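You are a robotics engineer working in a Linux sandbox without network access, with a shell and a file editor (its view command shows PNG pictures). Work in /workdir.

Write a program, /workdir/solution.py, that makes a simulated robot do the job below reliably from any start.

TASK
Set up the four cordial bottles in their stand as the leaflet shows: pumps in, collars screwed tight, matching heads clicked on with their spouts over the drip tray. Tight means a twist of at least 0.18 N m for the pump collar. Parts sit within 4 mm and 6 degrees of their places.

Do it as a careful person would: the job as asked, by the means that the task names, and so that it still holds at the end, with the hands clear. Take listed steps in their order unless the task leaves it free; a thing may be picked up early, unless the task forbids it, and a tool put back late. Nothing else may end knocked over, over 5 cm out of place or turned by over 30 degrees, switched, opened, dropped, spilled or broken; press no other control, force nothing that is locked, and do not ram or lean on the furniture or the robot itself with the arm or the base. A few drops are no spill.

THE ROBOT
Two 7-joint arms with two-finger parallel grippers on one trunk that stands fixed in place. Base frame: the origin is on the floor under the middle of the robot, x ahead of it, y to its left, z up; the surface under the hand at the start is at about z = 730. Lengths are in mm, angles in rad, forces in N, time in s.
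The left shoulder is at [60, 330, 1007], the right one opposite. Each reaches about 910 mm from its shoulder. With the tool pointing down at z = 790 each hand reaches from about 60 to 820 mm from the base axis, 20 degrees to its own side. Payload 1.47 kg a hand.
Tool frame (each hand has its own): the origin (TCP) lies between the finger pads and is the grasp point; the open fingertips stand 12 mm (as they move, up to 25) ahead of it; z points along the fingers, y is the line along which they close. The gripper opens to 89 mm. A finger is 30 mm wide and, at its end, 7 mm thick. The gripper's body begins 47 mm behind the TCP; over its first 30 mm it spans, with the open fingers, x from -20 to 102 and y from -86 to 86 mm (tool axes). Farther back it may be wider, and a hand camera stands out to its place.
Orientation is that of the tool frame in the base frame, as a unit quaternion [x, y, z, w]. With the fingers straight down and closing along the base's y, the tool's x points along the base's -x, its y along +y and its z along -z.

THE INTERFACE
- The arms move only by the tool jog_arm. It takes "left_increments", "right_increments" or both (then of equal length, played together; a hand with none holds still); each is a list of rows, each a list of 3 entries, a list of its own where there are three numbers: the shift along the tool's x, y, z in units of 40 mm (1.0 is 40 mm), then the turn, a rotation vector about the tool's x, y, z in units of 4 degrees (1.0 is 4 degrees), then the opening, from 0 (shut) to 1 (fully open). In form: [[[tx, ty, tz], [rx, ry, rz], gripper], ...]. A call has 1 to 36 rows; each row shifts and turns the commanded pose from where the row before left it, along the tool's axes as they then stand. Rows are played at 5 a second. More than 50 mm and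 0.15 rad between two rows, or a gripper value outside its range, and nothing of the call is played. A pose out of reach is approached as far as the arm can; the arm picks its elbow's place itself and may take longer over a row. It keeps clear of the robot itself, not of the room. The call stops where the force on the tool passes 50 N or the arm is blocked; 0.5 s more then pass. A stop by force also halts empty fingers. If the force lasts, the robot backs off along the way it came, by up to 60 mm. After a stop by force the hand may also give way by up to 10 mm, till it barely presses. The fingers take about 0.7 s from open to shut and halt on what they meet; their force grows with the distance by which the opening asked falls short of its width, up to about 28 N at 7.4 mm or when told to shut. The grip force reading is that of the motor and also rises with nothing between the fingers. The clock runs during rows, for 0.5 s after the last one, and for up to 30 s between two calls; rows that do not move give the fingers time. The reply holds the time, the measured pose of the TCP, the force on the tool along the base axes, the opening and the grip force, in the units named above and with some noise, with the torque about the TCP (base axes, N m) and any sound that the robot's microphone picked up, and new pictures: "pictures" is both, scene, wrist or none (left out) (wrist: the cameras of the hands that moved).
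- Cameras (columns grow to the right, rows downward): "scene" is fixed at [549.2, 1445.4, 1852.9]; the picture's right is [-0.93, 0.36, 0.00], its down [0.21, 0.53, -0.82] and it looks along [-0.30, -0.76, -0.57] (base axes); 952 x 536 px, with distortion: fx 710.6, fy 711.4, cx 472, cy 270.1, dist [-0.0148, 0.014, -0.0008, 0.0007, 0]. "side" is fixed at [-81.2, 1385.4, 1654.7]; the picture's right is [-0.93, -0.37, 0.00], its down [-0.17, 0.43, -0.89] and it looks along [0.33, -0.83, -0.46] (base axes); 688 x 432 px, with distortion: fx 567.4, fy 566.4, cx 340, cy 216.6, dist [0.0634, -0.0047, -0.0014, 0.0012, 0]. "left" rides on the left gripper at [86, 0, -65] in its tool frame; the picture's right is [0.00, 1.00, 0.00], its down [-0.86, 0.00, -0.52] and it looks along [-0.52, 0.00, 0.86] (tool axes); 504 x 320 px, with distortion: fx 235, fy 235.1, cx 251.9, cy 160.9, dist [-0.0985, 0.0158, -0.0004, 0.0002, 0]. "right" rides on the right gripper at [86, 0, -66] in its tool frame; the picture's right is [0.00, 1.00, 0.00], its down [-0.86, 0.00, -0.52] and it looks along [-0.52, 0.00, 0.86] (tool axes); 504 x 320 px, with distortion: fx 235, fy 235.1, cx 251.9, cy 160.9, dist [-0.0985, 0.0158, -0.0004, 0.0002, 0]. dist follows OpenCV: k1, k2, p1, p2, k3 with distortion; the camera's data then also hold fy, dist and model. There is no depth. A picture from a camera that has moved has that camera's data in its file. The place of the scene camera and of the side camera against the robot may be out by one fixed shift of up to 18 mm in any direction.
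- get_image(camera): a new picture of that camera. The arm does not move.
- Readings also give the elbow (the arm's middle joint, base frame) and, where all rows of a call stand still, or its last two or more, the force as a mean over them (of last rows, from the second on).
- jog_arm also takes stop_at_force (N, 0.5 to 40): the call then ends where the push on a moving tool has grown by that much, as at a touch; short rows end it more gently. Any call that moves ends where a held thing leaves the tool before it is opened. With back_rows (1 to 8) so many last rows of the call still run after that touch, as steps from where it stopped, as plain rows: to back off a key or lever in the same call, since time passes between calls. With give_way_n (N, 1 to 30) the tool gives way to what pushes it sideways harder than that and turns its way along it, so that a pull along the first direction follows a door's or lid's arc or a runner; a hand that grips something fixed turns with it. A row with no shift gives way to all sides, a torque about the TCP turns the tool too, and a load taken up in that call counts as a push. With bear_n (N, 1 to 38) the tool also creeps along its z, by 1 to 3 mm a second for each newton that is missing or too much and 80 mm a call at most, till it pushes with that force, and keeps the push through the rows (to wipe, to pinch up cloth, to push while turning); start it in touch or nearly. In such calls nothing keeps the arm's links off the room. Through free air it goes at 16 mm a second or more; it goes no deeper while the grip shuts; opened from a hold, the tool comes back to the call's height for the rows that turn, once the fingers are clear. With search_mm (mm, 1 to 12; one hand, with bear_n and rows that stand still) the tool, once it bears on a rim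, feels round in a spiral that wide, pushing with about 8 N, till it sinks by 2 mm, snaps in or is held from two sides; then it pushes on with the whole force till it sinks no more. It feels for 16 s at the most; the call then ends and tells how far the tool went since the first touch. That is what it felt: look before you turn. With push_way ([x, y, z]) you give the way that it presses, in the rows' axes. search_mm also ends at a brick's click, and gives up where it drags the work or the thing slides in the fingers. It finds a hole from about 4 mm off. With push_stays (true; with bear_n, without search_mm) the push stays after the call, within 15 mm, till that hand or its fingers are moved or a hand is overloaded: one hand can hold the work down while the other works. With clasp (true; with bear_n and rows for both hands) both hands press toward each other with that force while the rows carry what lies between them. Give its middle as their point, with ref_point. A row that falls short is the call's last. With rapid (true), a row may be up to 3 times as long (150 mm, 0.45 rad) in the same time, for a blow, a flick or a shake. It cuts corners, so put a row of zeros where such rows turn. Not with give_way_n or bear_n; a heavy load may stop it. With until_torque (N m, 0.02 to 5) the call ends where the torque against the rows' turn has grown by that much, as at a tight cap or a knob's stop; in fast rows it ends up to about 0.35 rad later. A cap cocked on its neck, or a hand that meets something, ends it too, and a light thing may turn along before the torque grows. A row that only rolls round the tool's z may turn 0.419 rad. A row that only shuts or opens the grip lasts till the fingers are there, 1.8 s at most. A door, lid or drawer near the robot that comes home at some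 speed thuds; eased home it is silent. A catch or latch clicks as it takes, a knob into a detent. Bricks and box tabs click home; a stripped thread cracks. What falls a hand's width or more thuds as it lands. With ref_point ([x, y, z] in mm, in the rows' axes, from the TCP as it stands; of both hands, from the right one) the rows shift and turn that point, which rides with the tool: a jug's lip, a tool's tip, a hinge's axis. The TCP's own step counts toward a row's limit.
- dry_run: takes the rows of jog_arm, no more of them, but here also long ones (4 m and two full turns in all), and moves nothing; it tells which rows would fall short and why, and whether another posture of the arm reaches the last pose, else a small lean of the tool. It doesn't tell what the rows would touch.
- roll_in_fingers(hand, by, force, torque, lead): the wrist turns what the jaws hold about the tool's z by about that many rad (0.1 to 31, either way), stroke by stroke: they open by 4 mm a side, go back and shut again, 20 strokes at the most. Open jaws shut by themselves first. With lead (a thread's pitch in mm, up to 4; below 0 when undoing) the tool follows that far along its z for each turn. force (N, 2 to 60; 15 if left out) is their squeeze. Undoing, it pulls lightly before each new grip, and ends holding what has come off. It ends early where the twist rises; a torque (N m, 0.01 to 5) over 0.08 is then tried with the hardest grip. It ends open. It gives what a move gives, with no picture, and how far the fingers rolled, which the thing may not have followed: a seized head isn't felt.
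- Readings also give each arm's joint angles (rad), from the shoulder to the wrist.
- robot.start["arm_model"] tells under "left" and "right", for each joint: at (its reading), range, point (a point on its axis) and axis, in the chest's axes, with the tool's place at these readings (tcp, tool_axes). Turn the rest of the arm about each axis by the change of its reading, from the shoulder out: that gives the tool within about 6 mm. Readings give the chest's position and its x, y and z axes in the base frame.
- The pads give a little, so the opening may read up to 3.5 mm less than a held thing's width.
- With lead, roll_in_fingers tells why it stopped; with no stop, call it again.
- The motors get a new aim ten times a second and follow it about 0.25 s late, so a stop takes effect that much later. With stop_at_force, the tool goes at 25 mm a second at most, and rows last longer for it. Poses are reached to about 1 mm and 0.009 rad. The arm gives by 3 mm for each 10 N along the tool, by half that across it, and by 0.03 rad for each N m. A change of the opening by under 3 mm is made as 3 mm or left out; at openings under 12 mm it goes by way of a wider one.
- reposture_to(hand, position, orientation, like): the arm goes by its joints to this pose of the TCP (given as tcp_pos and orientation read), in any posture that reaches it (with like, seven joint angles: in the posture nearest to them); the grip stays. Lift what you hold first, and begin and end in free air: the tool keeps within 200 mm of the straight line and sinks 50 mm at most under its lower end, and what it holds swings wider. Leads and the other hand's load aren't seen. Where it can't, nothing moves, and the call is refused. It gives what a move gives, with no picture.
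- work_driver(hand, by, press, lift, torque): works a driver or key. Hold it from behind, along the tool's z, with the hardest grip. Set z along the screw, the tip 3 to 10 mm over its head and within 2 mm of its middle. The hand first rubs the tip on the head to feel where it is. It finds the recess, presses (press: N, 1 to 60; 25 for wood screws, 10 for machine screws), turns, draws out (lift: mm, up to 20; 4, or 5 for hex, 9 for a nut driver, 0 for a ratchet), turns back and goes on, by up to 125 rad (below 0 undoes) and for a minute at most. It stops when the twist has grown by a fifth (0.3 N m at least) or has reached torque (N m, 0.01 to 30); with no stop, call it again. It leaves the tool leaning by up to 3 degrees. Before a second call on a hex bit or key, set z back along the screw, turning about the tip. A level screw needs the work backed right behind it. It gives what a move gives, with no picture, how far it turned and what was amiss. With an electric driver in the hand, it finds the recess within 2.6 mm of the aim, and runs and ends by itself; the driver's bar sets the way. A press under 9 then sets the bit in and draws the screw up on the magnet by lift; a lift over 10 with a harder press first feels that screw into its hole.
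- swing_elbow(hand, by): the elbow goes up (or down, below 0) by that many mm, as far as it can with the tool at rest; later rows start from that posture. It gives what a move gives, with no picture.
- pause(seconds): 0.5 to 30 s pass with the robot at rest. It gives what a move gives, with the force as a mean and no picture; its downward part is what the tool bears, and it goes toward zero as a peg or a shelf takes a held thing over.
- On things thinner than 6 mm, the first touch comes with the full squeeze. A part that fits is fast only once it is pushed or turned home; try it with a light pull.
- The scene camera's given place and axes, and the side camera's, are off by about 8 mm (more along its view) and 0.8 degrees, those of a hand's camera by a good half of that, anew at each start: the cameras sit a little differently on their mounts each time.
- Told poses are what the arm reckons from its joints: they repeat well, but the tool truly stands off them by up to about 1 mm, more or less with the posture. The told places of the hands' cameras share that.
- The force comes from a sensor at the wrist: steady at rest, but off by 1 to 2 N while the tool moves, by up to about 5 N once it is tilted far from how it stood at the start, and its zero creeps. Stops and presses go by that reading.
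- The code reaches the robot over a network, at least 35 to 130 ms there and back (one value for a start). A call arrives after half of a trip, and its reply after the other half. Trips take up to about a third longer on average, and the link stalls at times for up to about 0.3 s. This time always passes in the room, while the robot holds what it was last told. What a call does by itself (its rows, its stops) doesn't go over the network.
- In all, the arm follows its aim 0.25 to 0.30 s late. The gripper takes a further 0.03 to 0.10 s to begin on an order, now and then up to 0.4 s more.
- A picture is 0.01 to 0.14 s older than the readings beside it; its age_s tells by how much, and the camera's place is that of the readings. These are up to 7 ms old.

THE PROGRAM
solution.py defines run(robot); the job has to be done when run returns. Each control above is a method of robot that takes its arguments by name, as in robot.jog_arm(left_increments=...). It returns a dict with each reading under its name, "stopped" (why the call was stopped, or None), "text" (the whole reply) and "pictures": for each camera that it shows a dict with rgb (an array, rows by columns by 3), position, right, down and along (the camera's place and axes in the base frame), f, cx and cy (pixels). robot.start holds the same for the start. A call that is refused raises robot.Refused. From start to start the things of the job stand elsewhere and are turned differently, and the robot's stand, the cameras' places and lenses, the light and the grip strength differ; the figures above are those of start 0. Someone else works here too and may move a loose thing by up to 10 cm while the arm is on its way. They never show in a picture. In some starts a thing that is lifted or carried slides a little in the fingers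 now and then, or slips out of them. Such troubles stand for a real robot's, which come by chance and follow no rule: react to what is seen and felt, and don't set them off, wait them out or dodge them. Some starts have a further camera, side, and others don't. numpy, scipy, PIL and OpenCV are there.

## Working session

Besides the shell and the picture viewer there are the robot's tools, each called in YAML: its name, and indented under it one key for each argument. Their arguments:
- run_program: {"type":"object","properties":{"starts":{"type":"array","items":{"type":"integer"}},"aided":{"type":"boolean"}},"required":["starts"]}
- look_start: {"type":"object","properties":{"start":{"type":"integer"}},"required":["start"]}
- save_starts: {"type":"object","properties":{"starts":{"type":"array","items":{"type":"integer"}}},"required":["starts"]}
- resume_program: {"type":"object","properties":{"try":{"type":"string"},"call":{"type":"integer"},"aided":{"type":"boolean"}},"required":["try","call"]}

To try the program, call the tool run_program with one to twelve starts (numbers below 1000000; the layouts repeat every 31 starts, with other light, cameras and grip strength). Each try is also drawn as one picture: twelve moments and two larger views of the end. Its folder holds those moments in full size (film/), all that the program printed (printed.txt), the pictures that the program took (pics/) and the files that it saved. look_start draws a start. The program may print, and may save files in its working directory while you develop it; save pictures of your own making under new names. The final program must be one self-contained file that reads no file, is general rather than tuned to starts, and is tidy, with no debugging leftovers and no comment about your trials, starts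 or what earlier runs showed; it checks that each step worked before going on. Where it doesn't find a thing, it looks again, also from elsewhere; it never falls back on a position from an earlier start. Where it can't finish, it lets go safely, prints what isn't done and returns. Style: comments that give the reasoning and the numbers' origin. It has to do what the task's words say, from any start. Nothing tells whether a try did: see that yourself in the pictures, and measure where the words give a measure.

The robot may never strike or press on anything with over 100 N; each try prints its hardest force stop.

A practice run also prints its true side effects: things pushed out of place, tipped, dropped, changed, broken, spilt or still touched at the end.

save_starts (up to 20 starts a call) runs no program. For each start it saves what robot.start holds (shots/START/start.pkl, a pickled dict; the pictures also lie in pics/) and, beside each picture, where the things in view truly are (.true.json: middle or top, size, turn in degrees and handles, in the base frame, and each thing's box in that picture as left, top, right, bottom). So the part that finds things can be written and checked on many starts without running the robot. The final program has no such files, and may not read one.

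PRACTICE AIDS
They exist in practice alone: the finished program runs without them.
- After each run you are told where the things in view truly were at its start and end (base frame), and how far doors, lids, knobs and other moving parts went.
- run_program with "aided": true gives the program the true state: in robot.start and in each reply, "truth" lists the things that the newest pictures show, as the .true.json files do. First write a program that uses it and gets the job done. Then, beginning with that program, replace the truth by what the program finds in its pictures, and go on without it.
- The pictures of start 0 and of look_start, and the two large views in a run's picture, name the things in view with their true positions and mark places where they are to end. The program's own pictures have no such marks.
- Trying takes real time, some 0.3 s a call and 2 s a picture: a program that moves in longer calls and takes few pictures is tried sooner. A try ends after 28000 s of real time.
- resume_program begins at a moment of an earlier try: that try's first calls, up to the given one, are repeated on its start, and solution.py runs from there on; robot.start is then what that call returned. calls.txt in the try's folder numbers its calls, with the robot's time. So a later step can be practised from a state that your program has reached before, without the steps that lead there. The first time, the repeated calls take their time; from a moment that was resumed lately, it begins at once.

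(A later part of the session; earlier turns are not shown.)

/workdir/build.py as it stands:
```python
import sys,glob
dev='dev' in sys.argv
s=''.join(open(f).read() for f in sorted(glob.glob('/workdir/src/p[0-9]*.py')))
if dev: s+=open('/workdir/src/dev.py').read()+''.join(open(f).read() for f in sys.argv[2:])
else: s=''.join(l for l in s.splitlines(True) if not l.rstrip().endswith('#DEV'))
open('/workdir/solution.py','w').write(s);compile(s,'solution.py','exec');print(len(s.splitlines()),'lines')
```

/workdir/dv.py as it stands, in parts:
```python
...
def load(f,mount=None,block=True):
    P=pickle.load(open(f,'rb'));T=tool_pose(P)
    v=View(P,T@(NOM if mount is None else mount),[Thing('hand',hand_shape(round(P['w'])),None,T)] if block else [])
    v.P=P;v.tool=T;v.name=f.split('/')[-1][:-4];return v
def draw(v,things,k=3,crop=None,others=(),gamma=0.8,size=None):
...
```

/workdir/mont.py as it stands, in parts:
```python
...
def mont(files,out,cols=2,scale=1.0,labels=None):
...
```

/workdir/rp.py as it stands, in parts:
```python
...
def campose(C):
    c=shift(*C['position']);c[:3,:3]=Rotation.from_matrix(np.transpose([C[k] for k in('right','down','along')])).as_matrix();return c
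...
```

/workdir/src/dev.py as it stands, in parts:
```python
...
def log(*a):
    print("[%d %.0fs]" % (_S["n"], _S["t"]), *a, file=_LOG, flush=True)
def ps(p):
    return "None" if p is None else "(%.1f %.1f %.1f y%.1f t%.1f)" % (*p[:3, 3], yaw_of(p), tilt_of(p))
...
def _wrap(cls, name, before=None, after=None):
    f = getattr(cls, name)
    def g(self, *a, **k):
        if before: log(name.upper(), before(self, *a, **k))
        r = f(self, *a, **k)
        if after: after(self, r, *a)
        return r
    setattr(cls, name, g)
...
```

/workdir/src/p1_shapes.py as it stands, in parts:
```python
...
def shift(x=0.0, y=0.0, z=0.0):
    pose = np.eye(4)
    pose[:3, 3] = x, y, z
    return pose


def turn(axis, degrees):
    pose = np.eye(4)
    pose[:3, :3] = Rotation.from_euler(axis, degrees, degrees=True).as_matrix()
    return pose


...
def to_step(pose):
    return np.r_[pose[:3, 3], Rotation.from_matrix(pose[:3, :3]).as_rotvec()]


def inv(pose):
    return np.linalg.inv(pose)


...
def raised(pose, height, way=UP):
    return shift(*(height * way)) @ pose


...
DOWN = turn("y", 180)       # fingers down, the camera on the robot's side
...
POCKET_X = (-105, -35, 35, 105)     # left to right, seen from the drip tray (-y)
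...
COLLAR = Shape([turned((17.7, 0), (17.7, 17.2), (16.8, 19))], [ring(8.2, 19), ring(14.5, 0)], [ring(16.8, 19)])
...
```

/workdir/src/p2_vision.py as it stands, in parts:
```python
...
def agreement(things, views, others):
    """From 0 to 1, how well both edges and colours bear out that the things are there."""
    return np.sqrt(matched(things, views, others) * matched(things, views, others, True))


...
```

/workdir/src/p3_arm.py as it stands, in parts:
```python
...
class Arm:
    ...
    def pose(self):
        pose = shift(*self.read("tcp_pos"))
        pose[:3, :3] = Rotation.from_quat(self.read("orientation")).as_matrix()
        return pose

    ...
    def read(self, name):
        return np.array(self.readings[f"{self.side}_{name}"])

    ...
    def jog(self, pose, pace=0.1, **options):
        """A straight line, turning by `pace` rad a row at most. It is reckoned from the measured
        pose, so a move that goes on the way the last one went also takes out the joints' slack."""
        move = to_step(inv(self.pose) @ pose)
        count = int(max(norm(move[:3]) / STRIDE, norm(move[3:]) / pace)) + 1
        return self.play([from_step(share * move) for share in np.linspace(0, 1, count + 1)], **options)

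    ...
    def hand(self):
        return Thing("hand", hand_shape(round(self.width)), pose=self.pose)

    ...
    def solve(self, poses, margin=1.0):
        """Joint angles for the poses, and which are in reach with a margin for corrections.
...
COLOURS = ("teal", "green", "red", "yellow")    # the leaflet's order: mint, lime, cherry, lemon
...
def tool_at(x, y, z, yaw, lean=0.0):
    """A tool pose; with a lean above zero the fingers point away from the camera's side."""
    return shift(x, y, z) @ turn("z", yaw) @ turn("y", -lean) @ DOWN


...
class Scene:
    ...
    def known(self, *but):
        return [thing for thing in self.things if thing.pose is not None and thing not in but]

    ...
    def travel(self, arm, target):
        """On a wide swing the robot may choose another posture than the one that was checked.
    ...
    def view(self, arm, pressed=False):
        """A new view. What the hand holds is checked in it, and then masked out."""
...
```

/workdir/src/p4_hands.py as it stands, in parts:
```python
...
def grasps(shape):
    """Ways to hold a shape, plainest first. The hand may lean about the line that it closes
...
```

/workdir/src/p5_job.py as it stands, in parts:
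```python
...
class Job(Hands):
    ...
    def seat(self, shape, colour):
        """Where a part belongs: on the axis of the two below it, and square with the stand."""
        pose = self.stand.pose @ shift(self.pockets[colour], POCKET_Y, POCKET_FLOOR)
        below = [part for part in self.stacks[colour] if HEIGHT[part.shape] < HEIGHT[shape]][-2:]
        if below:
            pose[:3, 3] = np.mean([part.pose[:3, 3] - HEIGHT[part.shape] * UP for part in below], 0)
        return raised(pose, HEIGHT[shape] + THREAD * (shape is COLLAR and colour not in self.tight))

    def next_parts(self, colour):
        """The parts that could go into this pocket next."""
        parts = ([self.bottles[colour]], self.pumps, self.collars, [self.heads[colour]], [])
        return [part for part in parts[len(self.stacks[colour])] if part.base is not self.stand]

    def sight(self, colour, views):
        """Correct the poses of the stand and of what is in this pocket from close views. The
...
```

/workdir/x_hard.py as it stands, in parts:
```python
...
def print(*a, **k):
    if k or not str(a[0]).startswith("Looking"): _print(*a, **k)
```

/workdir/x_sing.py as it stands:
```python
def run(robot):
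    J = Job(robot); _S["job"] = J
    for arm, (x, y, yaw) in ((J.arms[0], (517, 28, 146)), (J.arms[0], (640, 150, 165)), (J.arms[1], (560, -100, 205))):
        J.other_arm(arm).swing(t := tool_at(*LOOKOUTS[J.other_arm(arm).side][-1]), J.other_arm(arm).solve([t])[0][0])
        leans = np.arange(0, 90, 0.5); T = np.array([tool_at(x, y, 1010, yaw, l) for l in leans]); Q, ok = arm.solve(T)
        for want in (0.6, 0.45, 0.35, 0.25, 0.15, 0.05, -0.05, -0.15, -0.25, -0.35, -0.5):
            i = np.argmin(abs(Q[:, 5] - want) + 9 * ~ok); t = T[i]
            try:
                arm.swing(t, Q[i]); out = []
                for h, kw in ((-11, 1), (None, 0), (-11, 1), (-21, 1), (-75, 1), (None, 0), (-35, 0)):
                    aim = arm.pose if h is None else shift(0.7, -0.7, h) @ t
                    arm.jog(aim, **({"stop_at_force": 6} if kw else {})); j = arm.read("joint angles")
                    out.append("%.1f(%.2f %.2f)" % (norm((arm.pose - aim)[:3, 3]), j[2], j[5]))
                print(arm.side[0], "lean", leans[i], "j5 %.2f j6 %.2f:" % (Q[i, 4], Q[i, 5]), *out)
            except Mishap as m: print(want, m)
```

run_program:
  starts: [296]
  aided: true

```text
start 296: the program ran to its end; ended at 342 s after 267 calls; force stops 0; side effects: none; picture: runs/047_start296/film.png
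truly, at the start (base frame, mm): bottle stand middle [640.0, 75.0, 758.0], turned -174.0 degrees; cordial bottle middle [664.0, 421.0, 807.0], turned -43.0 degrees; pump middle [752.0, -119.0, 825.0], turned -95.0 degrees; cordial bottle middle [592.0, 503.0, 807.0], turned -11.0 degrees; pump middle [747.0, -180.0, 825.0], turned -95.0 degrees; cordial bottle middle [653.0, 315.0, 807.0], turned -35.0 degrees; pump middle [741.0, -242.0, 825.0], turned -95.0 degrees; cordial bottle middle [507.0, 330.0, 807.0], turned 13.0 degrees; pump middle [735.0, -304.0, 825.0], turned -95.0 degrees; pump collar middle [694.0, -232.0, 745.0], turned -111.0 degrees; pump head middle [550.0, -160.0, 748.0], turned -95.0 degrees; pump collar middle [682.0, -145.0, 745.0], turned 111.0 degrees; pump head middle [505.0, -302.0, 748.0], turned 96.0 degrees; pump collar middle [594.0, -217.0, 745.0], turned -93.0 degrees; pump head middle [510.0, -94.0, 748.0], turned 168.0 degrees; pump collar middle [599.0, -291.0, 745.0], turned 96.0 degrees
truly, at the end (base frame, mm): bottle stand middle [640.0, 75.0, 758.0], turned -174.0 degrees; cordial bottle middle [664.0, 421.0, 807.0], turned -43.0 degrees; pump middle [752.0, -119.0, 825.0], turned -95.0 degrees; cordial bottle middle [592.0, 503.0, 807.0], turned -11.0 degrees; pump middle [747.0, -180.0, 825.0], turned -95.0 degrees; cordial bottle middle [653.0, 315.0, 807.0], turned -35.0 degrees; pump middle [741.0, -242.0, 825.0], turned -95.0 degrees; cordial bottle middle [507.0, 330.0, 807.0], turned 13.0 degrees; pump middle [735.0, -304.0, 825.0], turned -95.0 degrees; pump collar middle [694.0, -232.0, 745.0], turned -111.0 degrees; pump head middle [550.0, -160.0, 748.0], turned -95.0 degrees; pump collar middle [682.0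, -145.0, 745.0], turned 111.0 degrees; pump head middle [505.0, -302.0, 748.0], turned 96.0 degrees; pump collar middle [594.0, -217.0, 745.0], turned -93.0 degrees; pump head middle [510.0, -94.0, 748.0], turned 168.0 degrees; pump collar middle [599.0, -291.0, 745.0], turned 96.0 degrees
(0.02 1.36) 0.8(0.02 1.35) 1.1(0.02 1.33) 0.6(0.02 1.19) 0.5(0.02 1.18) 1.1(0.02 1.29)
l lean 0.0 j5 -0.00 j6 1.38: 0.7(0.02 1.36) 0.3(0.02 1.36) 0.7(0.02 1.36) 0.7(0.02 1.33) 0.3(0.02 1.18) 0.2(0.02 1.18) 0.6(0.03 1.29)
l lean 0.0 j5 -0.00 j6 1.38: 1.0(0.03 1.36) 0.4(0.03 1.36) 0.1(0.03 1.36) 0.5(0.03 1.33) 0.8(0.03 1.18) 0.9(0.03 1.18) 0.4(0.03 1.28)
l lean 0.0 j5 -0.00 j6 1.38: 0.7(0.03 1.36) 0.2(0.03 1.35) 0.8(0.03 1.36) 1.0(0.03 1.32) 0.7(0.03 1.18) 0.2(0.03 1.18) 0.7(0.03 1.30)
l lean 0.0 j5 -0.00 j6 1.38: 1.6(0.03 1.36) 0.3(0.03 1.36) 1.0(0.04 1.35) 0.7(0.04 1.33) 0.9(0.03 1.18) 0.6(0.03 1.18) 0.6(0.04 1.29)
l lean 0.0 j5 -0.00 j6 1.38: 1.2(0.04 1.36) 0.2(0.04 1.36) 0.6(0.04 1.36) 0.7(0.04 1.33) 0.5(0.04 1.18) 0.2(0.04 1.18) 0.1(0.04 1.29)
l lean 0.0 j5 -0.00 j6 1.38: 0.6(0.04 1.36) 0.3(0.04 1.36) 0.8(0.04 1.36) 0.6(0.04 1.33) 0.6(0.04 1.19) 0.5(0.04 1.19) 1.0(0.04 1.29)
l lean 0.0 j5 -0.00 j6 1.38: 0.4(0.04 1.36) 0.1(0.04 1.36) 0.8(0.04 1.36) 0.9(0.04 1.33) 0.4(0.04 1.19) 0.2(0.04 1.19) 0.5(0.04 1.29)
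r lean 0.0 j5 0.00 j6 1.29: 0.9(0.00 1.26) 0.2(0.00 1.26) 0.4(0.00 1.25) 0.1(0.00 1.23) 0.5(0.01 1.09) 0.3(0.01 1.09) 1.1(0.01 1.19)
r lean 0.0 j5 0.00 j6 1.29: 0.8(0.01 1.26) 0.2(0.01 1.26) 0.6(0.01 1.26) 0.5(0.01 1.22) 0.4(0.01 1.09) 0.1(0.01 1.09) 0.6(0.02 1.20)
r lean 0.0 j5 0.00 j6 1.29: 0.2(0.02 1.26) 0.4(0.02 1.26) 0.8(0.02 1.27) 0.6(0.02 1.22) 0.1(0.02 1.08) 0.1(0.02 1.08) 0.5(0.02 1.20)
r lean 0.0 j5 0.00 j6 1.29: 0.6(0.03 1.26) 0.4(0.03 1.26) 1.1(0.03 1.27) 0.7(0.03 1.23) 0.5(0.03 1.08) 0.3(0.03 1.08) 0.8(0.03 1.20)
r lean 0.0 j5 0.00 j6 1.29: 1.1(0.04 1.26) 0.3(0.04 1.26) 0.6(0.04 1.26) 0.7(0.04 1.23) 0.7(0.04 1.09) 0.1(0.04 1.09) 0.5(0.04 1.19)
r lean 0.0 j5 0.00 j6 1.29: 0.5(0.04 1.26) 0.4(0.04 1.26) 0.9(0.04 1.26) 0.9(0.04 1.23) 0.6(0.04 1.09) 0.1(0.04 1.09) 0.8(0.05 1.20)
r lean 0.0 j5 0.00 j6 1.29: 0.9(0.05 1.25) 0.1(0.05 1.25) 0.8(0.05 1.26) 0.5(0.05 1.23) 0.4(-0.02 1.09) 0.4(-0.02 1.09) 0.2(-0.01 1.20)
r lean 0.0 j5 0.00 j6 1.29: 0.5(-0.01 1.26) 0.4(-0.01 1.26) 1.2(-0.01 1.25) 1.0(-0.01 1.23) 0.5(-0.01 1.09) 0.2(-0.01 1.09) 0.4(-0.00 1.19)
r lean 0.0 j5 0.00 j6 1.29: 0.5(0.00 1.26) 0.4(-0.00 1.26) 0.7(-0.00 1.26) 0.7(0.00 1.23) 0.9(0.00 1.09) 0.3(0.00 1.09) 0.3(0.01 1.19)
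r lean 0.0 j5 0.00 j6 1.29: 0.8(0.01 1.26) 0.4(0.01 1.26) 0.7(0.01 1.26) 1.0(0.01 1.23) 0.6(0.01 1.09) 0.4(0.01 1.09) 0.7(0.01 1.20)
r lean 0.0 j5 0.00 j6 1.29: 0.4(0.02 1.25) 0.2(0.02 1.25) 0.6(0.02 1.27) 0.4(0.02 1.23) 0.7(0.02 1.08) 0.1(0.02 1.08) 0.7(0.02 1.19)
```

```bash
cd /workdir && sed -i 's/np.arange(0, 90, 0.5)/-np.arange(0, 90, 0.5)/; s/print(arm.side\[0\]/log("SING", arm.side[0]/' x_sing.py && grep -n "^def log" -A4 src/dev.py && python3 build.py dev x_sing.py
```

```text
8:def log(*a):
9-    print("[%d %.0fs]" % (_S["n"], _S["t"]), *a, file=_LOG, flush=True)
10-def ps(p):
11-    return "None" if p is None else "(%.1f %.1f %.1f y%.1f t%.1f)" % (*p[:3, 3], yaw_of(p), tilt_of(p))
12-def st(p):
2082 lines
```

run_program:
  starts: [296]
  aided: true

```text
start 296: the program ran to its end; ended at 352 s after 267 calls; force stops 0; side effects: none; picture: runs/048_start296/film.png
truly, at the start (base frame, mm): bottle stand middle [640.0, 75.0, 758.0], turned -174.0 degrees; cordial bottle middle [664.0, 421.0, 807.0], turned -43.0 degrees; pump middle [752.0, -119.0, 825.0], turned -95.0 degrees; cordial bottle middle [592.0, 503.0, 807.0], turned -11.0 degrees; pump middle [747.0, -180.0, 825.0], turned -95.0 degrees; cordial bottle middle [653.0, 315.0, 807.0], turned -35.0 degrees; pump middle [741.0, -242.0, 825.0], turned -95.0 degrees; cordial bottle middle [507.0, 330.0, 807.0], turned 13.0 degrees; pump middle [735.0, -304.0, 825.0], turned -95.0 degrees; pump collar middle [694.0, -232.0, 745.0], turned -111.0 degrees; pump head middle [550.0, -160.0, 748.0], turned -95.0 degrees; pump collar middle [682.0, -145.0, 745.0], turned 111.0 degrees; pump head middle [505.0, -302.0, 748.0], turned 96.0 degrees; pump collar middle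 [594.0, -217.0, 745.0], turned -93.0 degrees; pump head middle [510.0, -94.0, 748.0], turned 168.0 degrees; pump collar middle [599.0, -291.0, 745.0], turned 96.0 degrees
truly, at the end (base frame, mm): bottle stand middle [640.0, 75.0, 758.0], turned -174.0 degrees; cordial bottle middle [664.0, 421.0, 807.0], turned -43.0 degrees; pump middle [752.0, -119.0, 825.0], turned -95.0 degrees; cordial bottle middle [592.0, 503.0, 807.0], turned -11.0 degrees; pump middle [747.0, -180.0, 825.0], turned -95.0 degrees; cordial bottle middle [653.0, 315.0, 807.0], turned -35.0 degrees; pump middle [741.0, -242.0, 825.0], turned -95.0 degrees; cordial bottle middle [507.0, 330.0, 807.0], turned 13.0 degrees; pump middle [735.0, -304.0, 825.0], turned -95.0 degrees; pump collar middle [694.0, -232.0, 745.0], turned -111.0 degrees; pump head middle [550.0, -160.0, 748.0], turned -95.0 degrees; pump collar middle [682.0, -145.0, 745.0], turned 111.0 degrees; pump head middle [505.0, -302.0, 748.0], turned 96.0 degrees; pump collar middle [594.0, -217.0, 745.0], turned -93.0 degrees; pump head middle [510.0, -94.0, 748.0], turned 168.0 degrees; pump collar middle [599.0, -291.0, 745.0], turned 96.0 degrees
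```

```bash
cd /workdir && grep -h SING $(ls -d runs/*_start296 | tail -1)/log.txt | cut -d' ' -f4-
```

```text
l lean -26.0 j5 0.01 j6 0.59: 1.0(-0.10 0.56) 0.2(-0.10 0.56) 1.0(-0.10 0.56) 0.5(-0.10 0.52) 0.6(-0.10 0.38) 0.1(-0.10 0.38) 0.9(-0.09 0.50)
l lean -31.0 j5 0.01 j6 0.45: 0.5(-0.09 0.43) 0.4(-0.09 0.43) 0.3(-0.08 0.41) 0.6(-0.08 0.40) 0.7(-0.08 0.24) 0.4(-0.08 0.24) 0.4(-0.07 0.36)
l lean -34.5 j5 0.02 j6 0.36: 0.9(-0.07 0.33) 0.5(-0.07 0.33) 0.8(-0.07 0.33) 1.4(-0.07 0.29) 0.2(-0.06 0.12) 0.2(-0.07 0.12) 0.4(-0.06 0.25)
l lean -38.0 j5 0.02 j6 0.25: 0.6(-0.05 0.21) 0.2(-0.05 0.21) 0.4(-0.05 0.23) 0.6(-0.05 0.18) 0.4(-0.05 0.02) 0.6(-0.05 0.02) 0.5(-0.05 0.15)
l lean -41.5 j5 0.03 j6 0.15: 0.9(-0.04 0.12) 0.4(-0.04 0.12) 0.8(-0.04 0.12) 1.0(-0.05 0.07) 0.5(0.00 -0.08) 0.5(0.00 -0.08) 0.8(-0.00 0.05)
l lean -45.0 j5 0.05 j6 0.05: 0.6(-0.02 0.02) 0.2(-0.02 0.02) 0.4(-0.04 -0.00) 1.1(-0.02 -0.02) 1.3(0.04 -0.19) 0.4(0.04 -0.19) 0.8(0.00 -0.07)
l lean -48.0 j5 0.10 j6 -0.05: 0.8(-0.07 -0.08) 0.4(-0.07 -0.08) 0.7(-0.07 -0.08) 1.6(-0.01 -0.11) 0.2(-0.20 -0.29) 0.9(-0.20 -0.29) 0.9(-0.23 -0.17)
l lean -51.0 j5 0.40 j6 -0.14: 2.3(-0.15 -0.19) 0.7(-0.15 -0.19) 0.5(-0.11 -0.17) 0.4(-0.14 -0.22) 0.2(-0.21 -0.38) 0.2(-0.21 -0.38) 0.6(-0.20 -0.26)
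l lean -54.5 j5 -0.15 j6 -0.25: 1.3(-0.13 -0.29) 0.2(-0.13 -0.29) 0.8(-0.18 -0.29) 0.5(-0.17 -0.32) 1.1(-0.17 -0.51) 0.2(-0.17 -0.51) 1.1(-0.16 -0.37)
l lean -57.5 j5 -0.08 j6 -0.35: 1.0(-0.15 -0.38) 0.2(-0.15 -0.38) 0.5(-0.15 -0.40) 0.7(-0.15 -0.42) 0.8(-0.15 -0.60) 0.1(-0.15 -0.60) 0.4(-0.14 -0.47)
l lean -62.0 j5 -0.05 j6 -0.50: 0.9(-0.14 -0.54) 0.3(-0.14 -0.54) 0.3(-0.14 -0.53) 0.6(-0.14 -0.58) 0.9(-0.13 -0.76) 0.1(-0.13 -0.76) 0.3(-0.12 -0.61)
l lean -27.0 j5 -0.04 j6 0.60: 0.8(-0.07 0.57) 0.1(-0.07 0.57) 0.4(-0.07 0.57) 0.7(-0.07 0.55) 0.5(0.00 0.39) 0.4(0.00 0.39) 0.7(0.02 0.51)
l lean -32.5 j5 -0.05 j6 0.44: 0.6(0.01 0.41) 0.2(0.01 0.41) 1.2(0.01 0.41) 0.9(0.01 0.38) 0.4(0.01 0.24) 0.5(0.01 0.24) 0.5(0.02 0.35)
l lean -35.5 j5 -0.07 j6 0.36: 1.2(0.02 0.32) 0.6(0.02 0.32) 0.4(0.01 0.33) 1.0(0.02 0.30) 0.5(-0.00 0.14) 0.1(-0.00 0.14) 0.9(0.03 0.26)
l lean -39.0 j5 -0.09 j6 0.25: 1.0(0.02 0.23) 0.1(0.02 0.23) 0.7(0.02 0.21) 0.4(0.02 0.20) 0.7(-0.02 0.05) 0.4(-0.02 0.05) 0.4(0.02 0.16)
l lean -42.5 j5 -0.14 j6 0.15: 1.1(0.01 0.12) 0.4(0.01 0.12) 0.7(0.01 0.12) 1.6(0.00 0.09) 1.3(-0.07 -0.06) 0.5(-0.07 -0.06) 0.5(-0.01 0.05)
l lean -46.0 j5 -0.23 j6 0.05: 0.2(-0.01 0.02) 0.1(-0.01 0.02) 0.9(-0.04 0.01) 1.0(-0.06 -0.01) 1.3(-0.31 -0.16) 1.0(-0.31 -0.16) 0.9(-0.11 -0.04)
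l lean -49.5 j5 -0.51 j6 -0.05: 0.4(-0.18 -0.08) 0.4(-0.18 -0.08) 0.4(-0.19 -0.08) 0.8(-0.40 -0.13) 0.8(-0.62 -0.29) 0.2(-0.62 -0.29) 1.1(-0.42 -0.16)
l lean -53.5 j5 -1.49 j6 -0.10: 0.2(-0.02 -0.10) 0.2(-0.02 -0.10) 0.2(0.01 -0.09) 0.9(0.05 -0.09) 0.4(0.38 0.04) 0.4(0.38 0.04) 1.8(0.24 -0.05)
l lean -55.5 j5 0.48 j6 -0.26: 1.1(-0.11 -0.28) 0.3(-0.11 -0.28) 0.7(-0.10 -0.29) 1.2(-0.06 -0.31) 0.7(-0.01 -0.47) 0.2(-0.01 -0.47) 1.2(-0.02 -0.35)
l lean -58.5 j5 0.27 j6 -0.35: 0.4(-0.05 -0.39) 0.2(-0.05 -0.39) 0.4(-0.03 -0.38) 1.3(-0.03 -0.41) 0.8(-0.00 -0.56) 0.1(-0.00 -0.56) 0.5(-0.02 -0.45)
l lean -63.5 j5 0.17 j6 -0.51: 0.9(-0.01 -0.53) 0.1(-0.01 -0.53) 0.4(-0.01 -0.53) 0.4(-0.01 -0.56) 0.6(0.00 -0.71) 0.2(0.00 -0.71) 0.7(-0.00 -0.61)
r lean -26.0 j5 0.00 j6 0.59: 0.4(0.11 0.56) 0.2(0.11 0.56) 0.4(0.11 0.56) 0.9(0.11 0.54) 1.0(0.11 0.38) 0.5(0.11 0.38) 0.4(0.11 0.50)
r lean -31.0 j5 0.01 j6 0.46: 1.1(0.11 0.43) 0.6(0.11 0.43) 0.9(0.11 0.42) 0.6(0.12 0.40) 0.3(0.12 0.24) 0.2(0.12 0.24) 1.1(0.12 0.35)
r lean -34.5 j5 0.01 j6 0.36: 1.0(0.11 0.33) 0.1(0.11 0.33) 0.9(0.12 0.32) 0.5(0.12 0.29) 0.5(0.12 0.14) 0.5(0.12 0.14) 0.7(0.12 0.26)
r lean -38.0 j5 0.01 j6 0.25: 0.4(-0.01 0.22) 0.6(-0.01 0.22) 0.5(-0.01 0.23) 0.2(-0.00 0.18) 0.5(0.00 0.02) 0.3(0.00 0.02) 0.4(0.00 0.15)
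r lean -41.5 j5 0.02 j6 0.15: 0.5(0.01 0.12) 0.1(0.01 0.12) 0.7(-0.02 0.11) 0.3(0.01 0.08) 0.7(0.03 -0.08) 0.6(0.03 -0.08) 0.2(0.01 0.04)
r lean -45.0 j5 0.03 j6 0.05: 0.8(0.02 0.01) 0.7(0.02 0.01) 0.6(0.00 0.02) 0.6(0.04 -0.02) 1.0(0.22 -0.20) 0.9(0.21 -0.20) 0.5(0.76 -0.04)
r lean -48.0 j5 0.06 j6 -0.05: 0.6(-0.02 -0.08) 0.4(-0.02 -0.08) 0.5(-0.06 -0.09) 0.6(-0.09 -0.10) 1.0(-0.20 -0.29) 0.1(-0.20 -0.29) 1.0(-0.20 -0.17)
r lean -51.0 j5 0.24 j6 -0.14: 0.1(-0.06 -0.18) 0.1(-0.06 -0.18) 0.2(-0.21 -0.17) 1.2(-0.18 -0.21) 1.2(-0.17 -0.40) 0.2(-0.17 -0.40) 0.2(-0.16 -0.26)
r lean -54.5 j5 -0.09 j6 -0.25: 0.6(-0.13 -0.28) 0.2(-0.13 -0.28) 0.7(-0.07 -0.29) 0.6(-0.13 -0.33) 1.4(-0.12 -0.51) 0.2(-0.12 -0.51) 0.2(-0.12 -0.37)
r lean -57.5 j5 -0.04 j6 -0.35: 0.7(-0.13 -0.38) 0.3(-0.13 -0.38) 0.8(-0.13 -0.39) 1.4(-0.14 -0.42) 0.6(-0.13 -0.60) 0.3(-0.13 -0.60) 0.3(-0.12 -0.46)
r lean -62.0 j5 -0.03 j6 -0.50: 0.7(-0.12 -0.55) 0.3(-0.12 -0.55) 0.5(-0.12 -0.54) 0.3(-0.11 -0.56) 0.3(-0.11 -0.76) 0.3(-0.11 -0.76) 0.7(-0.11 -0.61)
```

```bash
cd /workdir && cat > x_sing2.py <<'E'
def run(robot):
    J = Job(robot) if "arm_model" in robot.start else None; _S["job"] = J
    arm = J.arms[0]; arm.opening = 0; t = arm.pose
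    log("SING start", ps(t @ DOWN), arm.read("joint angles"), arm.read("elbow"), "solve", arm.solve([t])[0].round(2), "right", ps(J.arms[1].pose @ DOWN), J.arms[1].read("elbow"))
    for h, kw in ((-11, 1), (None, 0), (-11, 1), (None, 0), (-11, 1), (None, 0), (-11, 1), (None, 0), (-11, 1), (None, 0), (10, 0)):
        aim = arm.pose if h is None else raised(t, h)
        arm.jog(aim, **({"stop_at_force": 6} if kw else {}))
        log("SING err", (arm.pose - aim)[:3, 3].round(1), arm.read("joint angles"), arm.read("elbow"))
E
python3 build.py dev x_sing2.py
```

```text
2075 lines
```

resume_program:
  try: "045_start296"
  call: 440
  aided: true

```text
start 296: the program ran to its end; ended at 1036 s after 11 calls; force stops 0; side effects: pb collar1 is still touched; picture: runs/049_start296/film.png
truly, at the start (base frame, mm): bottle stand middle [640.0, 75.0, 758.0], turned -174.0 degrees; cordial bottle middle [664.0, 421.0, 807.0], turned -43.0 degrees; pump middle [752.0, -119.0, 825.0], turned -95.0 degrees; cordial bottle middle [592.0, 503.0, 807.0], turned -11.0 degrees; pump middle [747.0, -180.0, 825.0], turned -95.0 degrees; cordial bottle middle [653.0, 315.0, 807.0], turned -35.0 degrees; pump middle [741.0, -242.0, 825.0], turned -95.0 degrees; cordial bottle middle [507.0, 330.0, 807.0], turned 13.0 degrees; pump middle [735.0, -304.0, 825.0], turned -95.0 degrees; pump collar middle [694.0, -232.0, 745.0], turned -111.0 degrees; pump head middle [550.0, -160.0, 748.0], turned -95.0 degrees; pump collar middle [682.0, -145.0, 745.0], turned 111.0 degrees; pump head middle [505.0, -302.0, 748.0], turned 96.0 degrees; pump collar middle [594.0, -217.0, 745.0], turned -93.0 degrees; pump head middle [510.0, -94.0, 748.0], turned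 168.0 degrees; pump collar middle [599.0, -291.0, 745.0], turned 96.0 degrees
truly, at the end (base frame, mm): bottle stand middle [602.0, 91.0, 758.0], turned -154.0 degrees; cordial bottle middle [709.0, 112.0, 817.0], turned -67.0 degrees; pump middle [521.0, 21.0, 847.0], turned -74.0 degrees; cordial bottle middle [646.0, 81.0, 817.0], turned 23.0 degrees; pump middle [582.0, 51.0, 847.0], turned -69.0 degrees; cordial bottle middle [583.0, 50.0, 817.0], turned 23.0 degrees; pump middle [709.0, 112.0, 847.0], turned -85.0 degrees; cordial bottle middle [520.0, 20.0, 817.0], turned 25.0 degrees; pump middle [645.0, 82.0, 847.0], turned -77.0 degrees; pump collar middle [405.0, 120.0, 1068.0], turned 85.0 degrees; pump head middle [550.0, -160.0, 748.0], turned -95.0 degrees; pump collar middle [583.0, 50.0, 883.0], turned -65.0 degrees; pump head middle [505.0, -302.0, 748.0], turned 96.0 degrees; pump collar middle [709.0, 112.0, 883.0], turned -73.0 degrees; pump head middle [510.0, -94.0, 748.0], turned 168.0 degrees; pump collar middle [646.0, 81.0, 883.0], turned 130.0 degrees
```

```bash
cd /workdir; cut -c1-230 $(ls -d runs/*_start296 | tail -1)/log.txt
```

```text
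[0 0s] SING start (399.7 119.4 1080.4 y-0.0 t10.1) [ 0.674 -0.138 -0.157  1.843  0.066  1.588 -2.627] [  74.1  330.  1304. ] solve [[ 0.5  -0.14  0.    1.84  0.09  1.59 -2.64]] right (400.0 -420.1 1069.9 y15.0 t12.0) [  33.  -325.
[1 1027s]      . l jog_ {'stop_at_force': 6} (399.9 120.5 1068.9 y0.1 t10.1) w 35.7 F [ 0.2  0.2 -0.7] T [-0.03  0.02  0.  ] 
[1 1027s] SING err [ 0.2  1.1 -0.5] [ 0.67  -0.143 -0.157  1.881  0.066  1.555 -2.628] [  73.1  330.8 1304.1]
[2 1028s]      . l jog_  (399.9 120.4 1068.9 y0.1 t10.1) w 35.7 F [ 0.   0.4 -0.6] T [-0.05  0.   -0.01] 
[2 1028s] SING err [ 0.  -0.1  0. ] [ 0.67  -0.143 -0.157  1.88   0.066  1.555 -2.628] [  73.1  330.  1304.1]
[3 1028s]      . l jog_ {'stop_at_force': 6} (400.2 118.6 1068.8 y0.1 t10.1) w 35.7 F [ 0.1  0.4 -0.5] T [-0.07  0.    0.  ] 
[3 1028s] SING err [ 0.5 -0.8 -0.6] [ 0.672 -0.138 -0.155  1.876  0.066  1.555 -2.627] [  74.   329.9 1304. ]
[4 1029s]      . l jog_  (400.1 118.6 1068.9 y0.1 t10.1) w 35.7 F [ 0.2  0.3 -0.7] T [-0.05  0.02  0.  ] 
[4 1029s] SING err [-0.1  0.   0.1] [ 0.672 -0.14  -0.155  1.876  0.066  1.555 -2.627] [  72.9  329.9 1303.9]
[5 1030s]      . l jog_ {'stop_at_force': 6} (399.5 119.9 1069.9 y0.1 t10.1) w 35.7 F [ 0.3  0.5 -0.7] T [-0.07  0.04  0.  ] 
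[5 1030s] SING err [-0.2  0.5  0.5] [ 0.672 -0.143 -0.155  1.878  0.066  1.559 -2.627] [  72.9  329.9 1303.9]
[6 1031s]      . l jog_  (399.5 119.8 1069.9 y0.1 t10.1) w 35.7 F [ 0.1  0.4 -0.6] T [-0.06  0.    0.  ] 
[6 1031s] SING err [ 0.  -0.1  0. ] [ 0.672 -0.143 -0.155  1.878  0.066  1.559 -2.627] [  72.9  329.9 1303.9]
[7 1032s]      . l jog_ {'stop_at_force': 6} (399.5 119.8 1069.9 y0.1 t10.1) w 35.7 F [ 0.1  0.4 -0.7] T [-0.07  0.02  0.  ] 
[7 1032s] SING err [-0.2  0.4  0.5] [ 0.672 -0.143 -0.155  1.878  0.066  1.559 -2.627] [  72.9  329.9 1303.9]
[8 1033s]      . l jog_  (399.5 119.8 1069.9 y0.1 t10.1) w 35.7 F [ 0.1  0.1 -0.9] T [-0.03  0.01 -0.02] 
[8 1033s] SING err [0. 0. 0.] [ 0.672 -0.143 -0.155  1.878  0.066  1.559 -2.627] [  72.9  329.9 1303.9]
[9 1034s]      . l jog_ {'stop_at_force': 6} (399.3 118.6 1068.8 y-0.5 t10.1) w 35.7 F [-0.3  0.4 -0.9] T [-0.05 -0.05  0.01] 
[9 1034s] SING err [-0.4 -0.8 -0.6] [ 0.674 -0.14  -0.154  1.878  0.066  1.555 -2.634] [  72.9  329.9 1303.9]
[10 1035s]      . l jog_  (399.8 118.5 1068.8 y-0.4 t10.1) w 35.7 F [ 0.   0.3 -0.9] T [-0.05  0.    0.  ] 
[10 1035s] SING err [ 0.5 -0.1  0. ] [ 0.672 -0.138 -0.155  1.876  0.066  1.557 -2.634] [  73.8  330.1 1304. ]
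[11 1036s]      . l jog_  (399.5 119.6 1090.1 y0.1 t10.4) w 35.7 F [ 0.3  0.4 -1.3] T [-0.06  0.05  0.  ] 
[11 1036s] SING err [-0.2  0.2 -0.3] [ 0.668 -0.131 -0.155  1.806  0.07   1.623 -2.625] [  74.9  328.  1303.9]
```

```bash
cd /workdir && python3 build.py >/dev/null; cat > t55.py <<'E'
exec(open('rp.py').read().split("if __name__=='__main__':\n    for")[0])
K=pickle.load(open('v/r296.pkl','rb'))
fs=sorted(glob.glob('runs/045_start296/pics/*t.png'),key=lambda f:int(f.split('/')[-1].split('_')[0]))
def state():
    J=Job(types.SimpleNamespace(start=pickle.load(open('shots/296/start.pkl','rb'))))
    for a,k in zip(J.arms,K): a.mount,a.gain,a.told=k
    for t,p in zip(J.things,K[2]): t.pose=p
    J.stand.pose=shift(601.5,92,730)@turn('z',-154);J.pockets=dict(zip(COLOURS,POCKET_X));J.tight=set(COLOURS[:3])
    for l in range(3):
        for c in COLOURS[:4-(l==2)]:
            p=J.next_parts(c)[0];p.pose=J.seat(p.shape,c);p.base=J.stand;J.stacks[c].append(p)
    a=J.arms[0];a.load=J.next_parts('yellow')[0];a.grasp=[g for g in grasps(COLLAR) if abs(g.pose[2,2]+.707)<.01 and g.pose[2,0]>0][0];a.hold=inv(a.grasp.pose);a.readings['left_gripper_width']=35.7
    return J,a
def at(J,a,i):
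    f=fs[i];P=json.load(open(f[:-3]+'json'));P['rgb']=cv2.imread(f)[:,:,::-1];p=campose(P)@inv(a.told)
    a.readings[a.side+'_tcp_pos']=p[:3,3];a.readings[a.side+'_orientation']=Rotation.from_matrix(p[:3,:3]).as_quat();a.snapshot=lambda:(P,a.hand())
    if a.load: a.load.pose=a.pose@a.hold
    return J.view(a)
def dev_fit(tag,t,g,s,views,others): print('   ',t.name,ps(g.pose),'%.2f'%s,[round(agreement(g,[v],others),2) for v in views])
if __name__=='__main__':
  ims=[]
  for seq in ((100,101,102),(114,115,116,117)):
    J,a=state();V=[]
    for i in seq:
        V.append(at(J,a,i));print(i,'hold',to_step(a.grasp.pose@a.hold).round(2),'load',ps(a.load.pose))
        try: J.sight('yellow',V)
        except Mishap as m: print(m)
        ims.append(draw(V[-1],J.known(),1.2))
  mont(ims[:2]+ims[3:5],'v/a.png',2,1,list('abcd'))
E
python3 t55.py
```

```text
100 hold [-0.36 -0.05  0.    0.    0.    0.  ] load (492.3 69.1 947.5 y119.8 t44.9)
    stand (601.8 92.1 730.0 y-154.1 t0.0) 0.41 [0.35]
    yellow bottle (520.0 20.7 746.0 y-154.6 t0.0) 0.43 [0.43]
    pump (521.3 22.6 766.0 y-154.1 t0.0) 0.41 [0.41]
101 hold [-0.35 -0.09  0.    0.    0.    0.  ] load (523.7 24.2 942.3 y146.2 t0.3)
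    stand (602.0 92.5 730.0 y-154.0 t0.0) 0.46 [0.32, 0.51]
    yellow bottle (520.0 20.7 746.0 y-154.7 t0.0) 0.43 [0.43, 0.07]
    pump (521.3 22.6 766.0 y-154.0 t0.0) 0.41 [0.41, 0.0]
102 hold [-0.33 -0.07  0.    0.    0.    0.  ] load (511.1 8.2 942.9 y144.2 t1.2)
    stand (602.1 92.5 730.0 y-154.0 t0.0) 0.37 [0.31, 0.51, 0.03]
the stand is not where it was
114 hold [-0.35 -0.06  0.    0.   -0.    0.  ] load (491.8 69.8 947.6 y119.9 t45.0)
    stand (603.0 93.0 730.0 y-154.4 t0.0) 0.45 [0.36]
    yellow bottle (521.0 21.5 746.0 y-154.6 t0.0) 0.46 [0.46]
    pump (520.4 23.7 766.0 y-154.4 t0.0) 0.40 [0.4]
115 hold [-0.44 -0.12  1.73  0.    0.    0.  ] load (522.7 22.8 944.7 y145.3 t0.3)
    stand (603.1 93.0 730.0 y-154.5 t0.0) 0.34 [0.35, 0.19]
    yellow bottle (521.0 21.5 746.0 y-154.7 t0.0) 0.45 [0.46, 0.05]
    pump (520.4 23.7 766.0 y-154.5 t0.0) 0.40 [0.4, 0.0]
116 hold [-0.46 -0.15  1.73  0.    0.    0.  ] load (523.0 28.3 939.2 y146.3 t0.6)
    stand (603.2 93.0 730.0 y-154.5 t0.0) 0.30 [0.35, 0.18, 0.13]
    yellow bottle (521.0 21.5 746.0 y-154.7 t0.0) 0.43 [0.46, 0.04, 0.13]
    pump (520.4 23.7 766.0 y-154.5 t0.0) 0.40 [0.4, 0.0, 0.0]
117 hold [-0.51 -0.19  1.73  0.    0.    0.  ] load (533.3 44.4 936.5 y147.9 t0.6)
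    stand (603.2 92.9 730.0 y-154.5 t0.0) 0.26 [0.35, 0.18, 0.14, 0.05]
    yellow bottle (521.0 21.5 746.0 y-154.7 t0.0) 0.39 [0.46, 0.04, 0.13, 0.01]
    pump (520.4 23.7 766.0 y-154.5 t0.0) 0.39 [0.39, 0.0, 0.0, 0.0]
```

View /workdir/v/a.png

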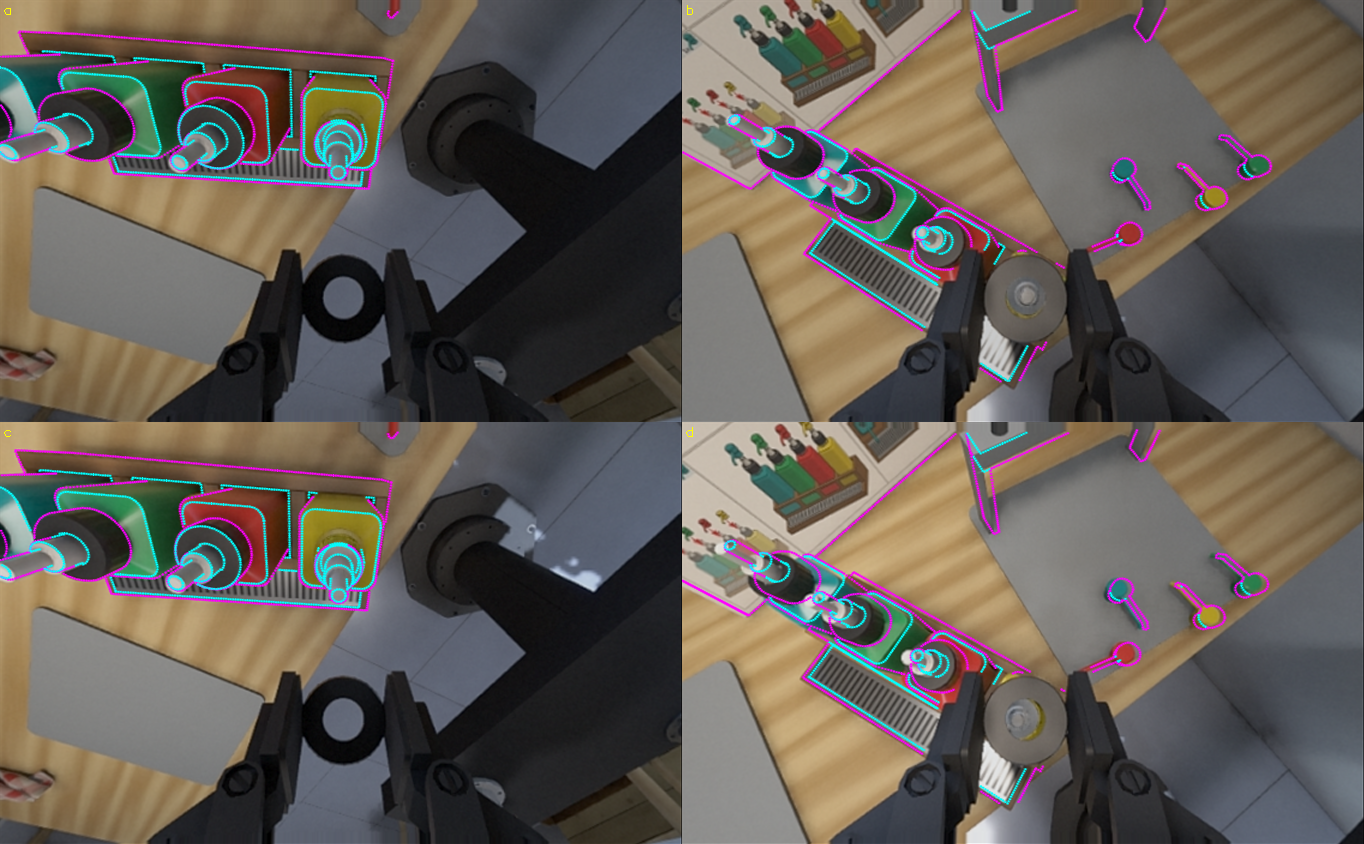

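```bash
cd /workdir && python3 - <<'E'
import pickle
K=pickle.load(open('v/r296.pkl','rb'))
open('x_sing2.py','w').write('_K = '+repr([[m.tolist() for m in k] for k in K])+'''
def _state(robot):
    J = Job(robot); _S["job"] = J
    for a, k in zip(J.arms, _K): a.mount, a.gain = np.array(k[0]), np.array(k[1])
    for t, p in zip(J.things, _K[2]): t.pose = np.array(p)
    J.home = {J.stand: J.stand.pose, J.rack: J.rack.pose}
    J.stand.pose = shift(601.5, 92, 730) @ turn('z', -154); J.pockets = dict(zip(COLOURS, POCKET_X)); J.tight = set(COLOURS[:3])
    for l in range(3):
        for c in COLOURS[:4 - (l == 2)]:
            p = J.next_parts(c)[0]; p.pose = J.seat(p.shape, c); p.base = J.stand; J.stacks[c].append(p)
    a = J.arms[0]; a.load = J.next_parts('yellow')[0]; a.grasp = [g for g in grasps(COLLAR) if abs(g.pose[2, 2] + .707) < .01 and g.pose[2, 0] > 0][0]
    a.hold = inv(a.grasp.pose); a.opening = 0; a.load.lay = a.load.pose; a.load.pose = a.pose @ a.hold
    return J, a
_wrap(Arm, "call", None, lambda s, r, *a: log("   J", s.read("joint angles").round(2), s.read("elbow").round()))
def run(robot):
    J, arm = _state(robot)
    J.travel(arm, tool_at(500.6, 54.6, 975.3, 120))
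    t = tool_at(514, 26, 985, 146, -45)
    J.travel(arm, t)
    for h, kw in ((-11, 1), (None, 0), (-11, 1), (None, 0), (None, 0), (None, 0), (-11, 1), (None, 0), (10, 0)):
        aim = arm.pose if h is None else raised(t, h)
        arm.jog(aim, **({"stop_at_force": 6} if kw else {}))
''')
E
python3 build.py dev x_sing2.py
```

```text
2089 lines
```

resume_program:
  try: "045_start296"
  call: 440
  aided: true

```text
start 296: the program ran to its end; ended at 1048 s after 17 calls; force stops 0; side effects: pb collar1 is still touched; picture: runs/050_start296/film.png
truly, at the start (base frame, mm): bottle stand middle [640.0, 75.0, 758.0], turned -174.0 degrees; cordial bottle middle [664.0, 421.0, 807.0], turned -43.0 degrees; pump middle [752.0, -119.0, 825.0], turned -95.0 degrees; cordial bottle middle [592.0, 503.0, 807.0], turned -11.0 degrees; pump middle [747.0, -180.0, 825.0], turned -95.0 degrees; cordial bottle middle [653.0, 315.0, 807.0], turned -35.0 degrees; pump middle [741.0, -242.0, 825.0], turned -95.0 degrees; cordial bottle middle [507.0, 330.0, 807.0], turned 13.0 degrees; pump middle [735.0, -304.0, 825.0], turned -95.0 degrees; pump collar middle [694.0, -232.0, 745.0], turned -111.0 degrees; pump head middle [550.0, -160.0, 748.0], turned -95.0 degrees; pump collar middle [682.0, -145.0, 745.0], turned 111.0 degrees; pump head middle [505.0, -302.0, 748.0], turned 96.0 degrees; pump collar middle [594.0, -217.0, 745.0], turned -93.0 degrees; pump head middle [510.0, -94.0, 748.0], turned 168.0 degrees; pump collar middle [599.0, -291.0, 745.0], turned 96.0 degrees
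truly, at the end (base frame, mm): bottle stand middle [602.0, 91.0, 758.0], turned -154.0 degrees; cordial bottle middle [709.0, 112.0, 817.0], turned -67.0 degrees; pump middle [521.0, 21.0, 847.0], turned -74.0 degrees; cordial bottle middle [646.0, 81.0, 817.0], turned 23.0 degrees; pump middle [582.0, 51.0, 847.0], turned -69.0 degrees; cordial bottle middle [583.0, 50.0, 817.0], turned 23.0 degrees; pump middle [709.0, 112.0, 847.0], turned -85.0 degrees; cordial bottle middle [520.0, 20.0, 817.0], turned 25.0 degrees; pump middle [645.0, 82.0, 847.0], turned -77.0 degrees; pump collar middle [516.0, 16.0, 973.0], turned -132.0 degrees; pump head middle [550.0, -160.0, 748.0], turned -95.0 degrees; pump collar middle [583.0, 50.0, 883.0], turned -65.0 degrees; pump head middle [505.0, -302.0, 748.0], turned 96.0 degrees; pump collar middle [709.0, 112.0, 883.0], turned -73.0 degrees; pump head middle [510.0, -94.0, 748.0], turned 168.0 degrees; pump collar middle [646.0, 81.0, 883.0], turned 130.0 degrees
```

```bash
cd /workdir; cut -c1-230 $(ls -d runs/*_start296 | tail -1)/log.txt | sed 's/ w 35.. F//; s/ T \[[^]]*\]//'
```

```text
[1 1030s]      . l jog_  (501.4 55.2 973.9 y119.9 t0.3) [ 0.  -0.2 -0.7] 
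[1 1030s]    J [ 0.66  0.17 -0.11  1.82  0.03  1.16 -0.51] [ 142.  274. 1287.]
[2 1031s]      . l repo  (500.8 54.6 975.1 y119.9 t0.3) [ 0.6 -0.3 -0.6] 
[2 1031s]    J [ 0.56  0.16 -0.01  1.82  0.    1.16 -0.5 ] [ 144.  277. 1288.]
[3 1033s]      . l jog_  (519.9 31.8 998.7 y131.8 t22.7) [ 0.7 -0.7 -0.4] 
[3 1033s]    J [ 0.58 -0.02 -0.    2.11  0.01  0.65 -0.25] [ 100.  304. 1301.]
[4 1034s]      . l repo  (520.6 32.4 999.0 y131.7 t22.6) [ 0.9 -0.3 -0.8] 
[4 1034s]    J [ 0.58 -0.02 -0.01  2.11  0.01  0.65 -0.26] [ 100.  304. 1301.]
[5 1036s]      . l jog_  (513.3 26.4 1044.5 y146.3 t44.6) [ 1.1 -0.6 -0.7] 
[5 1036s]    J [ 0.57 -0.19  0.02  2.39  0.04  0.17 -0.03] [  55.  331. 1305.]
[6 1036s]      . l repo  (514.1 25.9 1045.2 y146.1 t45.1) [ 1.1 -0.8 -1. ] 
[6 1036s]    J [ 0.56 -0.19  0.03  2.39  0.03  0.16 -0.03] [  56.  331. 1305.]
[7 1038s]      . l jog_  (512.8 25.3 984.6 y146.0 t45.0) [ 1.3 -0.8 -0.9] 
[7 1038s]    J [ 0.57 -0.08  0.03  2.48  0.04 -0.04 -0.03] [  82.  314. 1303.]
[8 1039s]      . l repo  (514.6 25.8 985.1 y146.0 t45.2) [ 1.3 -1.1 -1.1] 
[8 1039s]    J [ 0.57 -0.08  0.02  2.47  0.05 -0.04 -0.04] [  83.  314. 1303.]
[9 1040s]      . l jog_ {'stop_at_force': 6} (513.5 26.2 973.8 y146.0 t45.2) [ 1.4 -0.9 -0.8] 
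[9 1040s]    J [ 0.58 -0.06  0.02  2.49  0.06 -0.07 -0.05] [  88.  310. 1303.]
[10 1041s]      . l jog_  (513.3 26.1 973.8 y146.0 t45.2) [ 1.6 -0.8 -0.7] 
[10 1041s]    J [ 0.58 -0.06  0.02  2.49  0.06 -0.07 -0.05] [  88.  310. 1303.]
[11 1043s]      . l jog_ {'stop_at_force': 6} (513.4 24.4 973.9 y145.5 t44.6) [ 1.  -1.  -1.1] 
[11 1043s]    J [ 0.54 -0.06  0.05  2.48 -0.   -0.05  0.  ] [  88.  310. 1303.]
[12 1044s]      . l jog_  (511.8 22.8 974.9 y145.4 t44.5) [-0.4 -3.  -1.1] 
[12 1044s]    J [ 0.53 -0.06  0.06  2.48 -0.02 -0.05  0.02] [  88.  310. 1303.]
[13 1044s]      . l jog_  (513.8 25.3 975.0 y145.7 t44.5) [ 0.6 -0.6 -0.5] 
[13 1044s]    J [ 0.52 -0.06  0.07  2.48 -0.04 -0.05  0.03] [  88.  310. 1303.]
[14 1045s]      . l jog_  (515.6 28.4 974.9 y146.2 t44.5) [ 3.6  2.  -0.8] 
[14 1045s]    J [ 0.53 -0.06  0.06  2.48 -0.02 -0.05  0.01] [  88.  310. 1303.]
[15 1046s]      . l jog_ {'stop_at_force': 6} (514.0 25.5 973.6 y145.7 t45.1) [ 3.  -0.3 -1.2] 
[15 1046s]    J [ 0.54 -0.06  0.05  2.49  0.   -0.08 -0.  ] [  89.  310. 1303.]
[16 1047s]      . l jog_  (514.9 27.8 973.1 y146.7 t45.0) [ 4.5  3.1 -0.5] 
[16 1047s]    J [ 0.57 -0.06  0.02  2.49  0.04 -0.07 -0.03] [  89.  310. 1303.]
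[17 1048s]      . l jog_  (510.8 23.3 994.8 y145.4 t45.4) [ 2.1  0.  -1.6] 
[17 1048s]    J [ 0.62 -0.11 -0.01  2.47  0.09 -0.01 -0.08] [  77.  318. 1304.]
```

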